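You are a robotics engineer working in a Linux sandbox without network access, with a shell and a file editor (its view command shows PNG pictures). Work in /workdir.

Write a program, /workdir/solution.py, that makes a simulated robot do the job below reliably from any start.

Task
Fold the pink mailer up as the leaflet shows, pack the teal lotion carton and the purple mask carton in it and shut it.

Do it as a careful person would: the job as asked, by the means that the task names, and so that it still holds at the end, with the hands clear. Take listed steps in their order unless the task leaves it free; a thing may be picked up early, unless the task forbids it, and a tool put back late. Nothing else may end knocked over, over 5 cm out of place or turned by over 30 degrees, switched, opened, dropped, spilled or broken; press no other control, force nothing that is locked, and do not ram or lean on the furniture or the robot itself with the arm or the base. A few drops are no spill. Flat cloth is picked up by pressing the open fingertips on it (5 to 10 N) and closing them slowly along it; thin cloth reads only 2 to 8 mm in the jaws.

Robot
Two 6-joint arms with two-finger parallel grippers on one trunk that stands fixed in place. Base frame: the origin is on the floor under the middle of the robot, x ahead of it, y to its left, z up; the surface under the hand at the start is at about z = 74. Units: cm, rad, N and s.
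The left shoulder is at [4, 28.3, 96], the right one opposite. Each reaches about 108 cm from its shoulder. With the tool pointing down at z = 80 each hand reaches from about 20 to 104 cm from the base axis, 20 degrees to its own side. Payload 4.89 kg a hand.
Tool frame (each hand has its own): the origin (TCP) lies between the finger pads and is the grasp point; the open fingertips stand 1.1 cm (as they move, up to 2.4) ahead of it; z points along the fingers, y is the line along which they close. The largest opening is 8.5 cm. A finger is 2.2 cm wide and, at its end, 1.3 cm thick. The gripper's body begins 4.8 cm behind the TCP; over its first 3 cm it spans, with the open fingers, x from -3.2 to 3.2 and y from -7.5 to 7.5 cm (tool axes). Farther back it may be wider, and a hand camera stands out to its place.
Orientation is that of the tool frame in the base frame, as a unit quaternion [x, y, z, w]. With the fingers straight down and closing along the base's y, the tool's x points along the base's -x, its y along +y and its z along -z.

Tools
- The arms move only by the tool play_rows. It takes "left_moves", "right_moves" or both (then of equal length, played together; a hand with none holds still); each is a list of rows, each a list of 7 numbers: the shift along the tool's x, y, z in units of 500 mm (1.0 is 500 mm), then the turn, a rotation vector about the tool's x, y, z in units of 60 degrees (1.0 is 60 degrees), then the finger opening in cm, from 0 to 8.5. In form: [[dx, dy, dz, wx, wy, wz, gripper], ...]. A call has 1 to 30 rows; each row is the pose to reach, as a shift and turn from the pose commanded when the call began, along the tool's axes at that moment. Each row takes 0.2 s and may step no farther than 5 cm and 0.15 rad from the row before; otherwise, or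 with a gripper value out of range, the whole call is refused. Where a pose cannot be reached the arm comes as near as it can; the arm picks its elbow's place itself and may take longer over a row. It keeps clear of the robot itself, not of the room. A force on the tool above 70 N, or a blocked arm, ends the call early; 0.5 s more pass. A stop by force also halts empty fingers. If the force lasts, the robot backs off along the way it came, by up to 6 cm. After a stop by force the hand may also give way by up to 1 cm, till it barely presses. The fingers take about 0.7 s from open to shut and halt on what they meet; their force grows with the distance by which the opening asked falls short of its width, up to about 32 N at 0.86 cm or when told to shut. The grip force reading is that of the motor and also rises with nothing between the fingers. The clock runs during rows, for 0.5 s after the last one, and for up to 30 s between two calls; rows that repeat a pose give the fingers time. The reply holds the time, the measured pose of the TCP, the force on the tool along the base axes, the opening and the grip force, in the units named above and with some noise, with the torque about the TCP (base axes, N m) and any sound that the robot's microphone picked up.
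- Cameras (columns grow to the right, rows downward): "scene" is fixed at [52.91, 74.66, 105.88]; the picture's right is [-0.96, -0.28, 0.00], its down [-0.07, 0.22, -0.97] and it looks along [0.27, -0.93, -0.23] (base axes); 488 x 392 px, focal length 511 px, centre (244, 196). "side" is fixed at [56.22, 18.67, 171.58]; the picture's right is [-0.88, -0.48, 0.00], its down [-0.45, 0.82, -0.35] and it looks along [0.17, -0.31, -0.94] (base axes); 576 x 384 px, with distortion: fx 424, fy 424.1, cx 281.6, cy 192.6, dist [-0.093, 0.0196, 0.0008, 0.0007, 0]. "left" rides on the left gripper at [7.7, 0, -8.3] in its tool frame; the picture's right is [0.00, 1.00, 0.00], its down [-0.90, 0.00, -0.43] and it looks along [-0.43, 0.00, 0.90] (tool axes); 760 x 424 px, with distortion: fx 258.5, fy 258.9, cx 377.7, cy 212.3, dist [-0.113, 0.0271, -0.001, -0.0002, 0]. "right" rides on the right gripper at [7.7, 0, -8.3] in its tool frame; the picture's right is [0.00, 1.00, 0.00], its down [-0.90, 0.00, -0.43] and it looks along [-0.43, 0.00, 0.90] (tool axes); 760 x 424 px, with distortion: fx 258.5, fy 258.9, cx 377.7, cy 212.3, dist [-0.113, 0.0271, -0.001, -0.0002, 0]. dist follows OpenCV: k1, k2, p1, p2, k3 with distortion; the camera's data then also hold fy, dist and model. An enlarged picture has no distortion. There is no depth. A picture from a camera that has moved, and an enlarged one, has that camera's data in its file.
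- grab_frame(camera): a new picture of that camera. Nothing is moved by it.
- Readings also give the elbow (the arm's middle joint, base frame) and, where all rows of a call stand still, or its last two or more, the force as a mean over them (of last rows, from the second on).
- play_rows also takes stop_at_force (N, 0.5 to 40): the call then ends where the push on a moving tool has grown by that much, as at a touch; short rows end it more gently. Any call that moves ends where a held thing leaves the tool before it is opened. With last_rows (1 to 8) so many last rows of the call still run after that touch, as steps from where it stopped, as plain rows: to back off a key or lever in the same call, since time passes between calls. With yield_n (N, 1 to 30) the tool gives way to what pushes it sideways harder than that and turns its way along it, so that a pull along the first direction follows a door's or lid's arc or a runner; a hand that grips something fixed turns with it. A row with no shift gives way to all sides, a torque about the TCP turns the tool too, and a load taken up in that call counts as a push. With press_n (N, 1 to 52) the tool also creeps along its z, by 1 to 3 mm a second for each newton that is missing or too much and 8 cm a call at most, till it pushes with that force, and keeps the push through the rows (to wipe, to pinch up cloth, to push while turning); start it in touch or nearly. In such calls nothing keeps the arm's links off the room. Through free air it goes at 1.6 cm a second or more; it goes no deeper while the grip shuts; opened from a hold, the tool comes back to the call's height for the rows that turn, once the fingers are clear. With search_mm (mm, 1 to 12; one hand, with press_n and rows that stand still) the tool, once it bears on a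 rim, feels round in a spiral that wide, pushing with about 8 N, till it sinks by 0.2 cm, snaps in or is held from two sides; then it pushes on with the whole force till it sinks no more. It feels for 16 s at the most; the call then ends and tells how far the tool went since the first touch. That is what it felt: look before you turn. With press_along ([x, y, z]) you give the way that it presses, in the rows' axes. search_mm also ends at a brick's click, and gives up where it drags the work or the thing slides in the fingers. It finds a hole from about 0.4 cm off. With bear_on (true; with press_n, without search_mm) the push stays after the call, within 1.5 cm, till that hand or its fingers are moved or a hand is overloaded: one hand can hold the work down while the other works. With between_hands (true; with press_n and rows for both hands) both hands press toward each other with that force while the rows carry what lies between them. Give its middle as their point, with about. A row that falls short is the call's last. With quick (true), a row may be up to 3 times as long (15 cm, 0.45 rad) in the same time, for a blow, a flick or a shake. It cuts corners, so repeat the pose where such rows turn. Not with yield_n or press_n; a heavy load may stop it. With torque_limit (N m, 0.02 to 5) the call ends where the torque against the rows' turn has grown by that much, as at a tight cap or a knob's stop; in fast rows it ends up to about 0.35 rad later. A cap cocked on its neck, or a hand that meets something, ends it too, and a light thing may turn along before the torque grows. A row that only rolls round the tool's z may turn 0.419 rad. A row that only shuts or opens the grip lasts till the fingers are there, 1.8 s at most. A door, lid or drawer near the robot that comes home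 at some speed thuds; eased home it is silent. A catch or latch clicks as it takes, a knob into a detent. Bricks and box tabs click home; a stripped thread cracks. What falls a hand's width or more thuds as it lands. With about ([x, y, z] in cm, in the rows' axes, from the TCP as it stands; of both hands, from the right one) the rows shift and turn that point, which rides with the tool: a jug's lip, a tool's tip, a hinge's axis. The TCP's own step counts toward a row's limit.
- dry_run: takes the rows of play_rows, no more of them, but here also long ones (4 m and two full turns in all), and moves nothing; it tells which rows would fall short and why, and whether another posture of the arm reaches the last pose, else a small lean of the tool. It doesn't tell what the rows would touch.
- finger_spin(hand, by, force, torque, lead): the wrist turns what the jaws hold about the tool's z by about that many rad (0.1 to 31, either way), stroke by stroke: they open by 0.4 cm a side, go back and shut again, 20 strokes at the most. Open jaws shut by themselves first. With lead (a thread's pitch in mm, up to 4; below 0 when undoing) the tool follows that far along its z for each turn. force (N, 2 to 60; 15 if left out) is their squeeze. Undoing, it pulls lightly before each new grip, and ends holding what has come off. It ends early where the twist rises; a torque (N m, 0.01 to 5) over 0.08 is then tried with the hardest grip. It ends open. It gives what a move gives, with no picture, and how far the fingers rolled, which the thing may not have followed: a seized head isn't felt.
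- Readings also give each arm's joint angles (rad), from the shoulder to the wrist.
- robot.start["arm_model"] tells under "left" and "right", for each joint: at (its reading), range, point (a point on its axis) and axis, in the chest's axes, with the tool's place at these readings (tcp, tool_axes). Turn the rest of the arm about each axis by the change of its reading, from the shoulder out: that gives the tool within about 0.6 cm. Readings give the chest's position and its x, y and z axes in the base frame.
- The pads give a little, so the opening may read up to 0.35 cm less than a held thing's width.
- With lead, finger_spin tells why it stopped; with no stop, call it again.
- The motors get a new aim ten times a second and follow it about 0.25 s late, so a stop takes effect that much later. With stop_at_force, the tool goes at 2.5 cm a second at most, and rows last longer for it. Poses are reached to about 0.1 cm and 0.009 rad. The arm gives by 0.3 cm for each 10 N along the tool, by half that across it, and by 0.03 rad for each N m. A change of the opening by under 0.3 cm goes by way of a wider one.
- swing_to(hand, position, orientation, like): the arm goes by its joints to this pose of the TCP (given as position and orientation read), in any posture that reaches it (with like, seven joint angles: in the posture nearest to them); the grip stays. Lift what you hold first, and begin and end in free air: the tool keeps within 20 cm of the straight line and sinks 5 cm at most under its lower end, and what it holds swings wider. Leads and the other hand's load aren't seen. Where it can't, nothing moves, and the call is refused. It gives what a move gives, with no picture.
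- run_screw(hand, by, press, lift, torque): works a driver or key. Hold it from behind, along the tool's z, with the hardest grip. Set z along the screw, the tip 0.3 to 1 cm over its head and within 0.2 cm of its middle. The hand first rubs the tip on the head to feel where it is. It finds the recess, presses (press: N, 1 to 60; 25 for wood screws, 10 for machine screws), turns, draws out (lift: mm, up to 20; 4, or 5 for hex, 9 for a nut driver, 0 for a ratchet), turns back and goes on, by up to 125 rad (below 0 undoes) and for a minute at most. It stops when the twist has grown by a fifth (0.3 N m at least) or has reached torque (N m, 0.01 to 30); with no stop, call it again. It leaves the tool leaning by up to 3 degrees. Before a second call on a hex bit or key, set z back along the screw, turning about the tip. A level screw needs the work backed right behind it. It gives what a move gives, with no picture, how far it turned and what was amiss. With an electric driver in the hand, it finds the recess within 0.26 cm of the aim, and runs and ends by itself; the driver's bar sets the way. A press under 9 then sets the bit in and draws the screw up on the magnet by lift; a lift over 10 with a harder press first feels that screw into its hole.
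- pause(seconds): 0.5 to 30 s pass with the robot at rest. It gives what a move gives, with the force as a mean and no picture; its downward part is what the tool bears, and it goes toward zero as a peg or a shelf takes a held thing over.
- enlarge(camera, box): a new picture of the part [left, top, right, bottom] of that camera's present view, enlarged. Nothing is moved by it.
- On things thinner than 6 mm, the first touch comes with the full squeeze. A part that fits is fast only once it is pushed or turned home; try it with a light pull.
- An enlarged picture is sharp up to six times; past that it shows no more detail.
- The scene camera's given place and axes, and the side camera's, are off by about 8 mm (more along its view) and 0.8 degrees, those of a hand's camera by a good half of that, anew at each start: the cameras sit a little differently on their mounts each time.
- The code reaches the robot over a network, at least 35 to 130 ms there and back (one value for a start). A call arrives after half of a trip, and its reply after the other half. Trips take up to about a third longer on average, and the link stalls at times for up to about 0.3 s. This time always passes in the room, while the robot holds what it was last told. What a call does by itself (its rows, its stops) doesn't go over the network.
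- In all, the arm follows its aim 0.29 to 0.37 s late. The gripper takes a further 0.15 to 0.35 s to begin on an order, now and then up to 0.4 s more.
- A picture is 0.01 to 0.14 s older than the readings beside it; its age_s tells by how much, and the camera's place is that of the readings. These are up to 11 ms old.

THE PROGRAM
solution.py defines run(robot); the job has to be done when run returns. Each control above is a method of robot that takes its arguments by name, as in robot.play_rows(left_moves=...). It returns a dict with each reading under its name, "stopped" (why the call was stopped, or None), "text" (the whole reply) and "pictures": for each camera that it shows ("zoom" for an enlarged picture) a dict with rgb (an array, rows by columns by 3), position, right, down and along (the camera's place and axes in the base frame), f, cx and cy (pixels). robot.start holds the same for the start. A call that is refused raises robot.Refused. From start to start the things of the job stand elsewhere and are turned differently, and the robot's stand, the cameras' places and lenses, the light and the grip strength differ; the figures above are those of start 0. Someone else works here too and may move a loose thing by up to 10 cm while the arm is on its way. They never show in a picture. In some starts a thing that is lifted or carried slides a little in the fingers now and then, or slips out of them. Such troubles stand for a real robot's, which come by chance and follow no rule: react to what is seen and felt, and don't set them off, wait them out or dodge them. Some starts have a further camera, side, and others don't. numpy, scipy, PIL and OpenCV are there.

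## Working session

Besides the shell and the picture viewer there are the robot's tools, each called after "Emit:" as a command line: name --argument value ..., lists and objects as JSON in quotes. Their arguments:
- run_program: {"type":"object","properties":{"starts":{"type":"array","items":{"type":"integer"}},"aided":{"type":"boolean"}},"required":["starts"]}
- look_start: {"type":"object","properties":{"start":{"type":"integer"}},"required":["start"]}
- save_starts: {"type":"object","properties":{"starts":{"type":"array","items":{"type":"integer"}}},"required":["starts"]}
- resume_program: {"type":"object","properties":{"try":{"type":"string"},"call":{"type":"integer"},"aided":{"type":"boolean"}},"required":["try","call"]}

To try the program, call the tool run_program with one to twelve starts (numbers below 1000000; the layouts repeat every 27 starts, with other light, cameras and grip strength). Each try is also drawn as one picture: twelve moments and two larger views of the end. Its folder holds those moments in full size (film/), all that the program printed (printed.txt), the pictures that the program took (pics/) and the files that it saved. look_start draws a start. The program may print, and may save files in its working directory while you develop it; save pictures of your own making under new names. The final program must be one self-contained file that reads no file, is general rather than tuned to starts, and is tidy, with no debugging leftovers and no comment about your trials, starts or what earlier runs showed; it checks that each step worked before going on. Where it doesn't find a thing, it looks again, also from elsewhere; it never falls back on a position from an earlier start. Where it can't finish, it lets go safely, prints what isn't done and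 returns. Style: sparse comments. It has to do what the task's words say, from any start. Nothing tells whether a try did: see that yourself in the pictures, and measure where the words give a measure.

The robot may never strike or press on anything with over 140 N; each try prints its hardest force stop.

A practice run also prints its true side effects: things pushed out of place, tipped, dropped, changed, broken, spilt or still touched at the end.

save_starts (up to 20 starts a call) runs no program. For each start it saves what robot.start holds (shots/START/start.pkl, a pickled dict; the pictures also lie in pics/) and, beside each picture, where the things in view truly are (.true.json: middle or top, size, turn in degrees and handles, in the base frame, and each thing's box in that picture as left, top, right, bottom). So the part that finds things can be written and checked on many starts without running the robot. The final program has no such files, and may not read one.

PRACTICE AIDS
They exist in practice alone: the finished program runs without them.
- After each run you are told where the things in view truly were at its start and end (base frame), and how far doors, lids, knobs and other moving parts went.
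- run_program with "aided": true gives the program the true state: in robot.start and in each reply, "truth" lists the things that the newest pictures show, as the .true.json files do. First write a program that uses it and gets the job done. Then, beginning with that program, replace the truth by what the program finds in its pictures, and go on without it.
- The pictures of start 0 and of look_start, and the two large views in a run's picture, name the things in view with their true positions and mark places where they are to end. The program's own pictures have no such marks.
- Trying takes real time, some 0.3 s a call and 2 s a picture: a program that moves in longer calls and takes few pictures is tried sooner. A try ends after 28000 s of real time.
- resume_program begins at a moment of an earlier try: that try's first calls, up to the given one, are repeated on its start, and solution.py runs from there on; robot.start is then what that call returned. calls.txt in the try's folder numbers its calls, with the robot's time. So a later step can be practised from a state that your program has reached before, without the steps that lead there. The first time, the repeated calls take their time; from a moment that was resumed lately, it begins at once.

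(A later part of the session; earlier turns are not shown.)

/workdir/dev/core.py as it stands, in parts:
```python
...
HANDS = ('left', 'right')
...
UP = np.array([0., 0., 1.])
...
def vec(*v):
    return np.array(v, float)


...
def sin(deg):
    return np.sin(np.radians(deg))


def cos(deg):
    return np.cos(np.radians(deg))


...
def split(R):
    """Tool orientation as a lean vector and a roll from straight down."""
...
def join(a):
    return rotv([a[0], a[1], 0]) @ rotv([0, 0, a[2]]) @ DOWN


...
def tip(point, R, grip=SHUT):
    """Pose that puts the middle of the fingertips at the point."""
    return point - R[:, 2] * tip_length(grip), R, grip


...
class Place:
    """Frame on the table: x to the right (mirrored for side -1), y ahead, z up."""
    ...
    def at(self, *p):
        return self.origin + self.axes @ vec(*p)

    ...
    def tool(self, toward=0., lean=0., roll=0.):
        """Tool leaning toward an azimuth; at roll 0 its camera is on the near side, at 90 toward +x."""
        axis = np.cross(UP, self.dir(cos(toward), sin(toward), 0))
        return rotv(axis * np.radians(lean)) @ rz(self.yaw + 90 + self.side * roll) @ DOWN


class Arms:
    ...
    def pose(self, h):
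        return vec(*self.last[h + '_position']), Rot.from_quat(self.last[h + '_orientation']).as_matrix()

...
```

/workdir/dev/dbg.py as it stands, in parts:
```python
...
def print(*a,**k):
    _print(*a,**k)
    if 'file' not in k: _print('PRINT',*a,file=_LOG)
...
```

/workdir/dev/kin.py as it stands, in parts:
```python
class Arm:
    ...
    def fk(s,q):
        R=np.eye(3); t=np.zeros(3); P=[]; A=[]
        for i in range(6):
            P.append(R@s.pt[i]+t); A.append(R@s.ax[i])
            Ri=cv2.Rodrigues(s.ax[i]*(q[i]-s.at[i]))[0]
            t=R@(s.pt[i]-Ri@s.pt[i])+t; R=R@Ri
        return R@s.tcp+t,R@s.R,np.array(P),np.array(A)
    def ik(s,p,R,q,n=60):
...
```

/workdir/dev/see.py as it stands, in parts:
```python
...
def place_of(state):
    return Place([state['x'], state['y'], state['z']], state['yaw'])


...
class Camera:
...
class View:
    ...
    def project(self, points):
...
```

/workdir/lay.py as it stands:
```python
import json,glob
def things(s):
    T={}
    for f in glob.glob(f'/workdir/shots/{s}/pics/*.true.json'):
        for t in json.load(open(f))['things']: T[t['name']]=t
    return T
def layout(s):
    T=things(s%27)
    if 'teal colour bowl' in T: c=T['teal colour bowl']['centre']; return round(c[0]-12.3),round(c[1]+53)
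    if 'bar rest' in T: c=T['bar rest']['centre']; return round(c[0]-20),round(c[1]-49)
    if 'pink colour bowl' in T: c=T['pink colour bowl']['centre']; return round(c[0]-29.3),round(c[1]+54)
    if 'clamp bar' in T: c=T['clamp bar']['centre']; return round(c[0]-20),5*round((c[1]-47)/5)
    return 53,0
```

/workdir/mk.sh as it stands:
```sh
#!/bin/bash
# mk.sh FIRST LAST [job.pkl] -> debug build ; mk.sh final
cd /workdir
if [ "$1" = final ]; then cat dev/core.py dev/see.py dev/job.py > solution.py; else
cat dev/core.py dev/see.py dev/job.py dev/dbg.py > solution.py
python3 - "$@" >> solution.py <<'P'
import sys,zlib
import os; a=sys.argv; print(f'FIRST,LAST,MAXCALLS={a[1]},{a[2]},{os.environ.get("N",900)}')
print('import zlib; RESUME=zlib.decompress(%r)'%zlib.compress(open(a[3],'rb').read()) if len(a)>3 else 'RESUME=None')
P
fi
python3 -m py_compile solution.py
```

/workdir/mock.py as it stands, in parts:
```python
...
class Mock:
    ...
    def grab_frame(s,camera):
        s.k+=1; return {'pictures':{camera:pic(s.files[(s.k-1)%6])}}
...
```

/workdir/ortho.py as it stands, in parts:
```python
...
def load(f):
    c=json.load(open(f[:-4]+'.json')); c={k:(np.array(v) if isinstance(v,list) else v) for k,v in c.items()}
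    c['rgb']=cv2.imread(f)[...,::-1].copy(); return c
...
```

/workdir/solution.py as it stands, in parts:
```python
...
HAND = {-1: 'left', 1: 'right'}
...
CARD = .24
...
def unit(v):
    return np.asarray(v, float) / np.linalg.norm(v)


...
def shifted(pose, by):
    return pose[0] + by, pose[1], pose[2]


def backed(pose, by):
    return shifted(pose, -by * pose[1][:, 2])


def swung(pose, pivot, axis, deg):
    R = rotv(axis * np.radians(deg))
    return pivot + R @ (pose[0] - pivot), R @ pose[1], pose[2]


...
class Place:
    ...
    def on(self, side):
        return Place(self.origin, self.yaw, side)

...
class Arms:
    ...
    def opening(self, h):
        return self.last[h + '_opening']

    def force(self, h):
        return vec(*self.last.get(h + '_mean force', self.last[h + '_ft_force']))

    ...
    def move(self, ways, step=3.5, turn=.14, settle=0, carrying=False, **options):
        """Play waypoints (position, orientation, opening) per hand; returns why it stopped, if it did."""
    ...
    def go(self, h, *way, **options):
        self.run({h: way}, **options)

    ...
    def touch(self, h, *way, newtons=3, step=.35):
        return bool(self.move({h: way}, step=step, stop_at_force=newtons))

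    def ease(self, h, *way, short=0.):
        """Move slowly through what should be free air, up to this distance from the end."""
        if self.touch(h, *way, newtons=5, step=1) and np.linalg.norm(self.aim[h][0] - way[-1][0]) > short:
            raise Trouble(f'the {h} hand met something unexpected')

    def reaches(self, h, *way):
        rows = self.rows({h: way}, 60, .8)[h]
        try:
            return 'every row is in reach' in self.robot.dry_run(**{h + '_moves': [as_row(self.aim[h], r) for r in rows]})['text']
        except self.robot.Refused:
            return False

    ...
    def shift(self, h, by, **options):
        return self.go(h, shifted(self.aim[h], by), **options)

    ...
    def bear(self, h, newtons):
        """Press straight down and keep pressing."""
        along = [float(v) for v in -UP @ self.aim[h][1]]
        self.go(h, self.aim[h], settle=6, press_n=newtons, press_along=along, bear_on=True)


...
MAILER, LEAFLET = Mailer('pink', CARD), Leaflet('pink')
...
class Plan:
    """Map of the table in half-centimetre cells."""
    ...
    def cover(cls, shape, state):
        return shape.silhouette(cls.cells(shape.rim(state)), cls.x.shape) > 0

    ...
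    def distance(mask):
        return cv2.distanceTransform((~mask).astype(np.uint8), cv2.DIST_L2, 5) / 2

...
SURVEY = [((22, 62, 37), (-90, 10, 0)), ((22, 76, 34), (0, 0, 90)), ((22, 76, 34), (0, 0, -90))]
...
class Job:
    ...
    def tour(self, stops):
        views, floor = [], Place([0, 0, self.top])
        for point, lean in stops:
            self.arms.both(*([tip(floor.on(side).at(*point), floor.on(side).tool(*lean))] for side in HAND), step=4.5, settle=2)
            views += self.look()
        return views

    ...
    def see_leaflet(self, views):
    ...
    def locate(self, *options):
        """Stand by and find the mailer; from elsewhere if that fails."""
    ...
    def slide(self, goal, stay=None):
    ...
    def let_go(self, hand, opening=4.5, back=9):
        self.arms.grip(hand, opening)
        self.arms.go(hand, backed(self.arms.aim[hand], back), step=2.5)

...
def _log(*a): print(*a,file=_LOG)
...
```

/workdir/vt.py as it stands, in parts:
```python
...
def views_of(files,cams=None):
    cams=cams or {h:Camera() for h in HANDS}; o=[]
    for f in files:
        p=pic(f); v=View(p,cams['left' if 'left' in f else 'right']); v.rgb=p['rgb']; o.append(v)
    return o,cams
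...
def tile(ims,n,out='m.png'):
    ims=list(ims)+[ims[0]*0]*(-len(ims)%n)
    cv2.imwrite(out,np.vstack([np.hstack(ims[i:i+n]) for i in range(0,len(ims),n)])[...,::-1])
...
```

View /workdir/m.png

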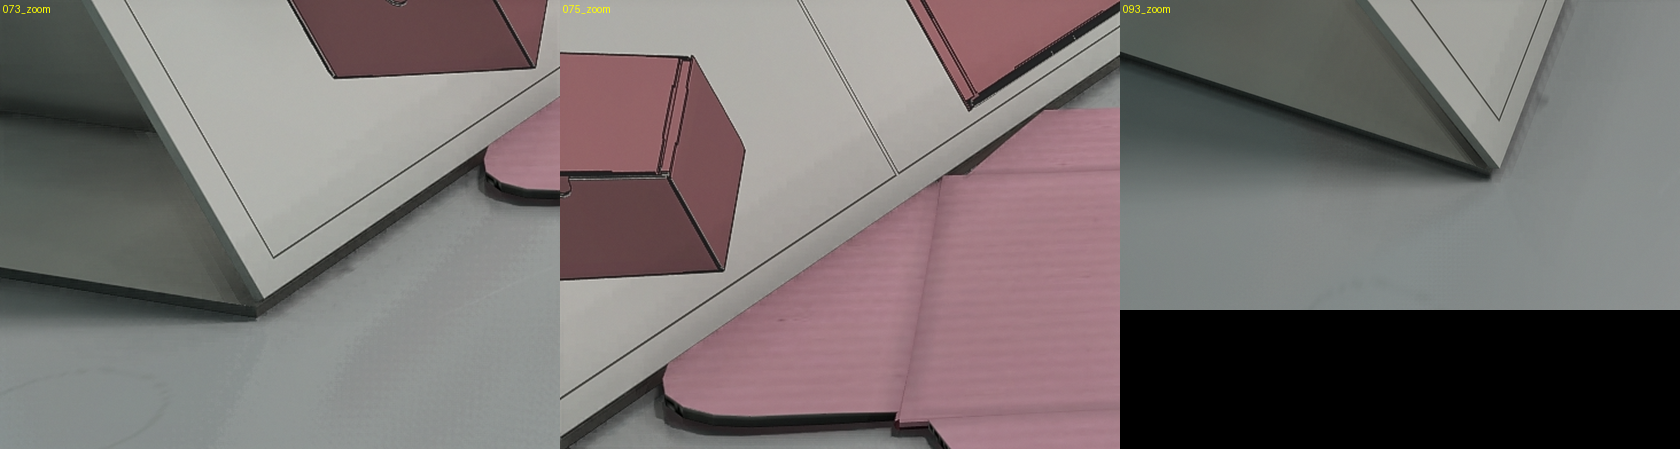

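```bash
cd /workdir; cat reach.py dev/kin.py; grep -h "dry pull_free" runs/044_start*/log.txt | cut -c1-170 | head -30; grep -h "dry" runs/044_start{0,4,13}/calls.txt | head -3
```

```text
exec(open('dev/lib0.py').read()); exec(open('dev/kin.py').read())
st=pickle.load(open('shots/0/start.pkl','rb'))
A=Arm(st['arm_model']['right'])
print('tip x reach for right hand, z=77')
for name,z in (('down',[0,0,-1]),('fwd45',[1,0,-1]),('fwd90',[1,0,0]),('back35',[-.57,0,-.82]),('back45',[-1,0,-1]),('left45',[0,1,-1]),('left60',[0,.87,-.5]),('right35',[0,-.57,-.82])):
    o=[]
    for y in (-25,-10,0,10,20):
        R=frame(z,[0,1,0]) if z[1]==0 else frame(z,[1,0,0]); q=A.at; ok=[]
        for x in range(45,120,1):
            q,e=A.ik(tip(np.array([x,y,77.]),R)[0],R,q,30)
            if e<.1 and q[2]>.25: ok.append(x)
        o.append((y,ok[0],ok[-1]) if ok else (y,None))
    print(name,o)
class Arm:
    def __init__(s,model,chest=(0,0,96)):
        k=[0,1,3,4,5,6]
        s.at=np.array(model['at'])[k]; s.lim=np.array(model['range'])[k]
        s.pt=np.array(model['point'])[k]+chest; s.ax=np.array([unit(a) for a in np.array(model['axis'])[k]])
        s.tcp=np.array(model['tcp'])+chest; u,_,v=np.linalg.svd(np.array(model['tool_axes']).T); s.R=u@v
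    def fk(s,q):
        R=np.eye(3); t=np.zeros(3); P=[]; A=[]
        for i in range(6):
            P.append(R@s.pt[i]+t); A.append(R@s.ax[i])
            Ri=cv2.Rodrigues(s.ax[i]*(q[i]-s.at[i]))[0]
            t=R@(s.pt[i]-Ri@s.pt[i])+t; R=R@Ri
        return R@s.tcp+t,R@s.R,np.array(P),np.array(A)
    def ik(s,p,R,q,n=60):
        q=np.array(q,float)
        for _ in range(n):
            p0,R0,P,A=s.fk(q)
            e=np.r_[p-p0,30*cv2.Rodrigues(R@R0.T)[0].ravel()]
            if np.linalg.norm(e)<.02: break
            J=np.vstack([np.cross(A,p0-P).T,30*A.T])
            d=np.linalg.solve(J.T@J+1.*np.eye(6),J.T@e)
            q=np.clip(q+d*min(1,.3/np.abs(d).max()),s.lim[:,0],s.lim[:,1])
        return q,np.linalg.norm(e)
#37 dry pull_free:912 right_moves right hand would fall short: row 3, 4, 5 (row 3: joint 4 at its end (1 is at the shoulder); short by 1.1 cm an
#38 dry pull_free:912 right_moves right hand would fall short: row 3, 4, 5 (row 3: joint 4 at its end (1 is at the shoulder); short by 1.4 cm an
#39 dry pull_free:912 right_moves right hand would fall short: row 2, 3, 4 (row 2: joint 4 at its end (1 is at the shoulder); short by 0.8 cm an
#40 dry pull_free:912 right_moves right hand would fall short: row 3, 4 (row 3: joint 4 at its end (1 is at the shoulder); short by 9.1 cm and 0
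#59 dry pull_free:912 right_moves right hand would fall short: row 3, 4, 5 (row 3: joint 4 at its end (1 is at the shoulder); short by 1.0 cm an
#60 dry pull_free:912 right_moves right hand would fall short: row 3, 4, 5 (row 3: joint 4 at its end (1 is at the shoulder); short by 1.1 cm an
#61 dry pull_free:912 right_moves right hand would fall short: row 2, 3, 4 (row 2: joint 4 at its end (1 is at the shoulder); short by 0.7 cm an
#62 dry pull_free:912 right_moves right hand would fall short: row 3 (row 3: joint 4 at its end (1 is at the shoulder); short by 9.1 cm and 0.01
#91 dry pull_free:912 right_moves right hand would fall short: row 3, 4, 5 (row 3: joint 4 at its end (1 is at the shoulder); short by 1.0 cm an
#92 dry pull_free:912 right_moves right hand would fall short: row 3, 4, 5 (row 3: joint 4 at its end (1 is at the shoulder); short by 1.4 cm an
#93 dry pull_free:912 right_moves right hand would fall short: row 2, 3, 4 (row 2: joint 4 at its end (1 is at the shoulder); short by 0.8 cm an
#94 dry pull_free:912 right_moves right hand would fall short: row 3, 4 (row 3: joint 4 at its end (1 is at the shoulder); short by 10.1 cm and 
#118 dry pull_free:912 right_moves right hand would fall short: row 3, 4, 5 (row 3: joint 4 at its end (1 is at the shoulder); short by 0.7 cm an
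#119 dry pull_free:912 right_moves right hand would fall short: row 3, 4, 5 (row 3: joint 4 at its end (1 is at the shoulder); short by 1.1 cm an
#120 dry pull_free:912 right_moves right hand would fall short: row 2, 3, 4 (row 2: joint 4 at its end (1 is at the shoulder); short by 0.6 cm an
#121 dry pull_free:912 right_moves right hand would fall short: row 3 (row 3: joint 4 at its end (1 is at the shoulder); short by 8.1 cm and 0.01
#140 dry pull_free:912 right_moves right hand would fall short: row 4, 5 (row 4: joint 4 at its end (1 is at the shoulder); short by 11.9 cm and 
#141 dry pull_free:912 right_moves right hand would fall short: row 3, 4, 5 (row 3: joint 4 at its end (1 is at the shoulder); short by 0.7 cm an
#142 dry pull_free:912 right_moves right hand would fall short: row 3, 4 (row 3: joint 4 at its end (1 is at the shoulder); short by 12.1 cm and 
#143 dry pull_free:912 right_moves right hand would fall short: row 3 (row 3: joint 4 at its end (1 is at the shoulder); short by 7.1 cm and 0.01
#172 dry pull_free:912 right_moves right hand would fall short: row 4, 5 (row 4: joint 4 at its end (1 is at the shoulder); short by 11.1 cm and 
#173 dry pull_free:912 right_moves right hand would fall short: row 3, 4, 5 (row 3: joint 4 at its end (1 is at the shoulder); short by 0.6 cm an
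#174 dry pull_free:912 right_moves right hand would fall short: row 3, 4 (row 3: joint 4 at its end (1 is at the shoulder); short by 12.1 cm and 
#175 dry pull_free:912 right_moves right hand would fall short: row 3 (row 3: joint 4 at its end (1 is at the shoulder); short by 7.1 cm and 0.01
#210 dry pull_free:912 right_moves right hand would fall short: row 4, 5 (row 4: joint 4 at its end (1 is at the shoulder); short by 11.1 cm and 
#211 dry pull_free:912 right_moves right hand would fall short: row 3, 4, 5 (row 3: joint 4 at its end (1 is at the shoulder); short by 0.6 cm an
#212 dry pull_free:912 right_moves right hand would fall short: row 3, 4 (row 3: joint 4 at its end (1 is at the shoulder); short by 12.1 cm and 
#213 dry pull_free:912 right_moves right hand would fall short: row 3 (row 3: joint 4 at its end (1 is at the shoulder); short by 7.1 cm and 0.01
#232 dry pull_free:912 right_moves right hand would fall short: row 4, 5 (row 4: joint 4 at its end (1 is at the shoulder); short by 12.1 cm and 
#233 dry pull_free:912 right_moves right hand would fall short: row 3, 4, 5 (row 3: joint 4 at its end (1 is at the shoulder); short by 0.7 cm an
37 67.7 s dry_run
38 67.8 s dry_run
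39 67.9 s dry_run
```

```bash
cd /workdir; cat > t11.py <<'E'
import pickle
exec(open('dev/core.py').read()); exec(open('dev/kin.py').read())
st=pickle.load(open('shots/0/start.pkl','rb'))
A=Arm(st['arm_model']['right']); print(A.lim.round(2).tolist())
F=Place([0,0,74],-90,1)
def ok(pose):
    q=A.at; p0,R0=A.fk(q)[:2]; a,b=split(R0),split(pose[1])
    for t in np.linspace(.1,1,10): q,e=A.ik(p0+(pose[0]+8*UP*(t<1)-p0)*t,join(a+(b-a)*t),q,25)
    return e<.1 and q[2]>.25
print('pinch: max lean by azimuth; rows X,Y')
for X in (38,45,52):
  for Y in (-20,-5,10):
    o=[]
    for tw in (-120,-90,-70,-50,-30,-10,10):
        m=0
        for lean in (45,55,65,75,82,90):
            if ok(tip(vec(X,Y,74),F.tool(tw,lean,tw))): m=lean
        o.append(m)
    print(X,Y,o)
print('apex: max X by lean')
for Y in (-25,-10,0,10,20):
    o=[]
    for lean in (30,45,60,70,80,90):
        m=0
        for X in range(90,116,2):
            tw=-90+np.degrees(np.arctan2(Y+28,X))
            if ok(tip(vec(X,Y,101),F.tool(-90,lean,0))): m=X
        o.append(m)
    print(Y,o)
E
python3 t11.py
```

```text
[[-2.97, 2.97], [-1.66, 1.95], [0.03, 2.86], [-1.15, 4.76], [-2.97, 2.97], [-3.05, 3.05]]
pinch: max lean by azimuth; rows X,Y
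38 -20 [82, 55, 0, 0, 90, 90, 90]
38 -5 [45, 82, 65, 55, 65, 82, 90]
38 10 [0, 90, 90, 75, 75, 82, 90]
45 -20 [82, 55, 45, 55, 90, 90, 90]
45 -5 [75, 82, 65, 65, 75, 82, 90]
45 10 [0, 90, 90, 82, 82, 90, 90]
52 -20 [90, 65, 55, 65, 82, 90, 90]
52 -5 [82, 82, 75, 75, 82, 90, 90]
52 10 [75, 90, 90, 90, 90, 90, 90]
apex: max X by lean
-25 [104, 110, 112, 114, 114, 112]
-10 [100, 106, 108, 110, 108, 108]
0 [96, 100, 104, 104, 104, 102]
10 [0, 94, 98, 98, 98, 96]
20 [0, 0, 90, 90, 0, 0]
```

```bash
cd /workdir; cat vt.py; sed -n 1,200p lg.sh st.sh; grep -E "LEAF|SURVEY" runs/049_start*/log.txt | cut -c1-220 | head -12
```

```text
import glob,json,time,sys
exec(open('/workdir/dev/core.py').read()); exec(open('/workdir/dev/see.py').read())
np.set_printoptions(precision=2, suppress=True, linewidth=170)
from lay import things,layout
def pic(f):
    c=json.load(open(f[:-4]+'.json')); c['rgb']=cv2.imread(f)[...,::-1].copy(); return c
def views_of(files,cams=None):
    cams=cams or {h:Camera() for h in HANDS}; o=[]
    for f in files:
        p=pic(f); v=View(p,cams['left' if 'left' in f else 'right']); v.rgb=p['rgb']; o.append(v)
    return o,cams
def overlay(v,items,zoom=1,crop=None):
    im=cv2.resize(v.rgb,None,fx=zoom,fy=zoom,interpolation=cv2.INTER_CUBIC); P=[]
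    for shape,st in items:
        keep,skin,px,n=border(shape,st,v); k2,_,found,_,_=edges(shape,st,v,3); P+=list(v.project(shape.rim(st)))
        for p in px: cv2.circle(im,tuple(np.round(((p+.5)*zoom-.5)*8).astype(int)),8,(0,0,255),-1,cv2.LINE_AA,3)
        for p in found: cv2.circle(im,tuple(np.round(((p+.5)*zoom-.5)*8).astype(int)),6,(255,255,0),-1,cv2.LINE_AA,3)
    if crop:
        c=(np.min(P,0)+np.max(P,0))/2*zoom; im=cv2.getRectSubPix(im,crop,tuple(map(float,c)))
    return im
def tile(ims,n,out='m.png'):
    ims=list(ims)+[ims[0]*0]*(-len(ims)%n)
    cv2.imwrite(out,np.vstack([np.hstack(ims[i:i+n]) for i in range(0,len(ims),n)])[...,::-1])
def fmt(st): return ' '.join(f'{k}={v:.2f}' for k,v in st.items())
#!/bin/bash
# lg.sh [pattern] [run dir] -> filtered log of the latest run
d=${2:-$(ls -d /workdir/runs/* | tail -1)}; echo $d; grep -E "${1:-.}" $d/log.txt | cut -c1-${W:-210}
#!/bin/bash
# st.sh run step [n] [keep-regex-of-angles] -> that step's log
sed -n "/=== step $2 /,/=== step $(($2+1)) /p" /workdir/runs/$1/log.txt | sed -E "s/ (${4:-(r|l)(fe|be|o|t|i)})=[-0-9]+//g; s/([0-9])\. /\1 /g; s/\.\]/]/g; s/ +/ /g; s/-0([] ])/0\1/g" | cut -c1-${W:-190} | sed -n "${3:-1,24}p"
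runs/049_start0/log.txt:  LEAF True [0.89] [100.23 -0.57] -88.5  [-3.3  3.5]
runs/049_start0/log.txt:  SURVEY [0.0, 0.63] [77.78 -5.83] -59.5  edge 58.15 centre 0.0 [ 0.22 -0.42 -0.43 -0.01  0.01 -0.  ] [-0.25  0.1  -0.77  0.   -0.    0.02]
runs/049_start0/log.txt:  LEAF True [1.06] [100.20 -0.56] -89.0  [-3.3  3.8]
runs/049_start0/log.txt:  LEAF True [0.98] [97.59 -0.19] -97.9  [-1.8  2.3]
runs/049_start0/log.txt:  LEAF True [0.99] [96.47 0.48] -104.5  [-0.7  1.8]
runs/049_start14/log.txt:  LEAF True [0.79] [99.35 12.44] -98.5  [1.5 3.7]
runs/049_start14/log.txt:  SURVEY [0.0, 0.82] [81.57 16.99] 158.9  edge 63.07 centre 7.0 [-0.15 -0.4  -0.07 -0.    0.    0.  ] [ 0.43  0.7   0.19  0.   -0.    0.  ]
runs/049_start14/log.txt:  LEAF True [1.0] [99.61 12.46] -98.9  [1.3 4.6]
runs/049_start14/log.txt:  LEAF True [0.91] [99.07 6.93] -100.5  [2.6 3.1]
runs/049_start14/log.txt:  LEAF True [0.93] [99.24 6.96] -100.7  [3.  3.8]
runs/049_start14/log.txt:  LEAF True [0.92] [99.27 6.93] -100.7  [3.1 4.2]
runs/049_start14/log.txt:  LEAF True [0.93] [99.72 6.89] -101.0  [3.6 4.6]
```

```bash
cd /workdir; cat > t12.py <<'E'
exec(open('vt.py').read())
import pickle
d=pickle.load(open('runs/049_start0/job1.pkl','rb')); cams={h:Camera() for h in HANDS}
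for h,(m,w) in d['cams'].items(): cams[h].mount,cams[h].white=m,w
V,_=views_of(['runs/049_start0/pics/'+f for f in ('002_left.png','006_left.png','007_right.png','010_left.png')],cams)
b=place_of(d['leaflet']); ims=[]
for v in V:
    im=v.rgb.copy()
    for L,c in ((0,(0,0,255)),(26,(255,0,0)),(29.7,(0,255,0))):
        for s in np.linspace(-21,21,22):
            p=v.project(b.at(s,L*cos(61),.4+L*sin(61))); cv2.circle(im,tuple(np.round(p).astype(int)),1,c,-1)
    ims.append(im)
tile(ims,2)
E
python3 t12.py
```

```text
(no output)
```

View /workdir/m.png

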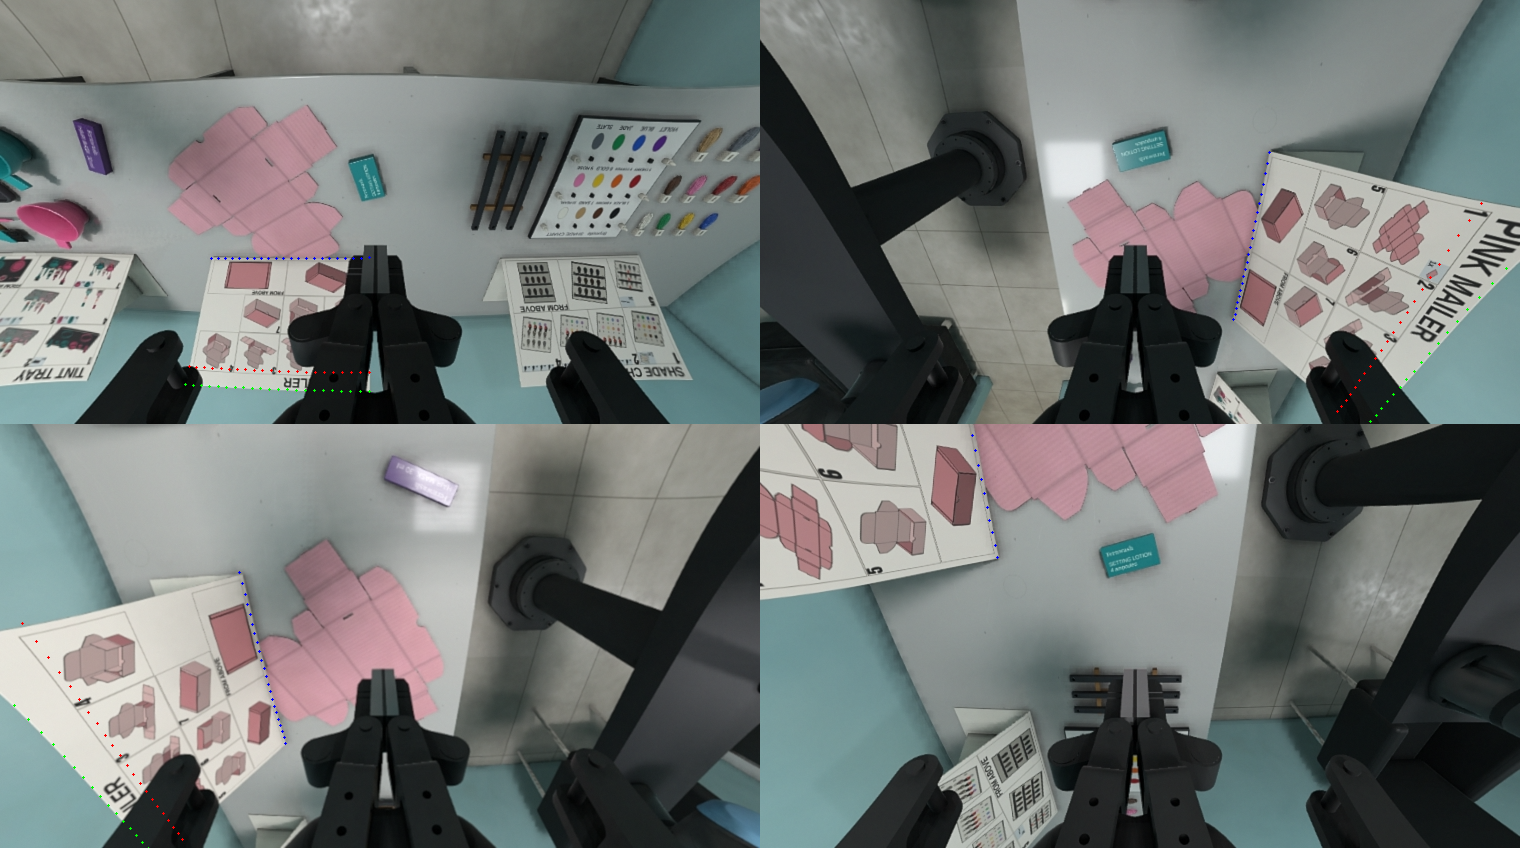

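```bash
cd /workdir; cat > dev/x4.py <<'E'

def _corner(self, side):
    firm = Plan.distance(~Plan.cover(MAILER, self.mailer)) > 1.7
    return vec(*Plan.grid[firm][np.argmin((Plan.x + .6 * side * Plan.y)[firm])], self.top + CARD / 2)
def _look(self):
    self.locate()
    return self.see_leaflet(self.views) or self.see_leaflet(self.tour(SURVEY[:1]))
def _wiggle(self):
    arms = self.arms
    side = 1 if self.leaflet['y'] > 0 else -1
    hand, holder = HAND[side], HAND[-side]
    for _ in range(4):
        blank = place_of(self.mailer)
        draw = max(_corner(self, side)[0] - self.edge + 7.5, self.leaflet['x'] - 89)
        _log('  NOTE draw', draw)
        if draw < 1.5: break
        self.slide(Place(blank.origin - vec(1.1 * draw, 0, 0), blank.yaw))
        _look(self)
        if not self.catch(): raise SystemExit('FREE by dragging')
    along, depth = self.catch()
    board, P = place_of(self.leaflet), _corner(self, side)
    catch = board.at(along, 0, 0) * [1, 1, 0] + [0, 0, P[2]]
    R = self.spot.on(side).tool(-22, 81, -22)
    pinch = (*tip(P + 1.4 * R[:, 2], R)[:2], 5)
    way = shifted(backed(pinch, 6), 14 * UP), backed(pinch, 6)
    _log('  NOTE pinch', P, 'catch', catch, arms.reaches(hand, *way, pinch, swung(pinch, catch, UP, 14), swung(pinch, catch, UP, -14)))
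    arms.go(hand, *way)
    arms.ease(hand, pinch)
    self.pinch(hand)
    R = self.spot.on(-side).tool(-90 + 12, 78, 12)
    press = tip(board.at(np.clip(along, -5, 5), 29.7 * cos(61), .4 + 29.7 * sin(61) + 1.1) + 2.7 * R[:, 2], R, 3)
    arms.go(holder, shifted(backed(press, 18), 3 * UP), shifted(press, 4 * UP))
    _log('  NOTE touched', arms.touch(holder, shifted(press, -2 * UP), step=.6), arms.pose(holder)[0] - press[0])
    arms.bear(holder, 42)
    self.robot.grab_frame(camera='scene')
    at, r0, out = 0, np.linalg.norm(arms.aim[hand][0] - catch), []
    for a in [0] + [12, -12] * 10:
        pose = arms.aim[hand]
        pull = unit((pose[0] - catch) * [1, 1, 0])
        way = [swung(pose, catch, UP, (a - at) * t) for t in np.linspace(.25, 1, 4)]
        why = arms.move({hand: way}, step=1., settle=3 if a else 8, press_n=15, press_along=[float(v) for v in pull @ pose[1]])
        at = a
        p = arms.pose(hand)[0]; pull = unit((p - catch) * [1, 1, 0]); F = arms.force(hand)
        r = np.linalg.norm(p - catch) - r0
        out.append(f"{a}:r{r:.1f} F{-F @ pull:.0f},{F @ np.cross(UP, pull):.0f} g{arms.opening(hand):.2f} B{arms.force(holder).round(0)}" + ('!' if why else ''))
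        if why or r > depth + 5 or arms.opening(hand) < .1: break
    for k in range(0, len(out), 6): _log('  PULL', ' | '.join(out[k:k + 6]))
    self.robot.grab_frame(camera='scene')
    pose = (*arms.pose(hand), 0); arms.aim[hand] = pose
    arms.shift(holder, 6 * UP); arms.go(holder, backed(arms.aim[holder], 18))
    arms.go(hand, shifted(pose, vec(np.clip(r - 2, 0, 8), 0, 0)), step=1.5)
    self.let_go(hand, 5, 6)
    arms.shift(hand, 14 * UP)
    _look(self)
    raise SystemExit('FREE' if not self.catch() else 'caught')
Job.free_blank = _wiggle
E
N=130 ./mk.sh 0 1 && cat dev/x4.py >> solution.py && python3 -m py_compile solution.py
```

```text
(no output)
```

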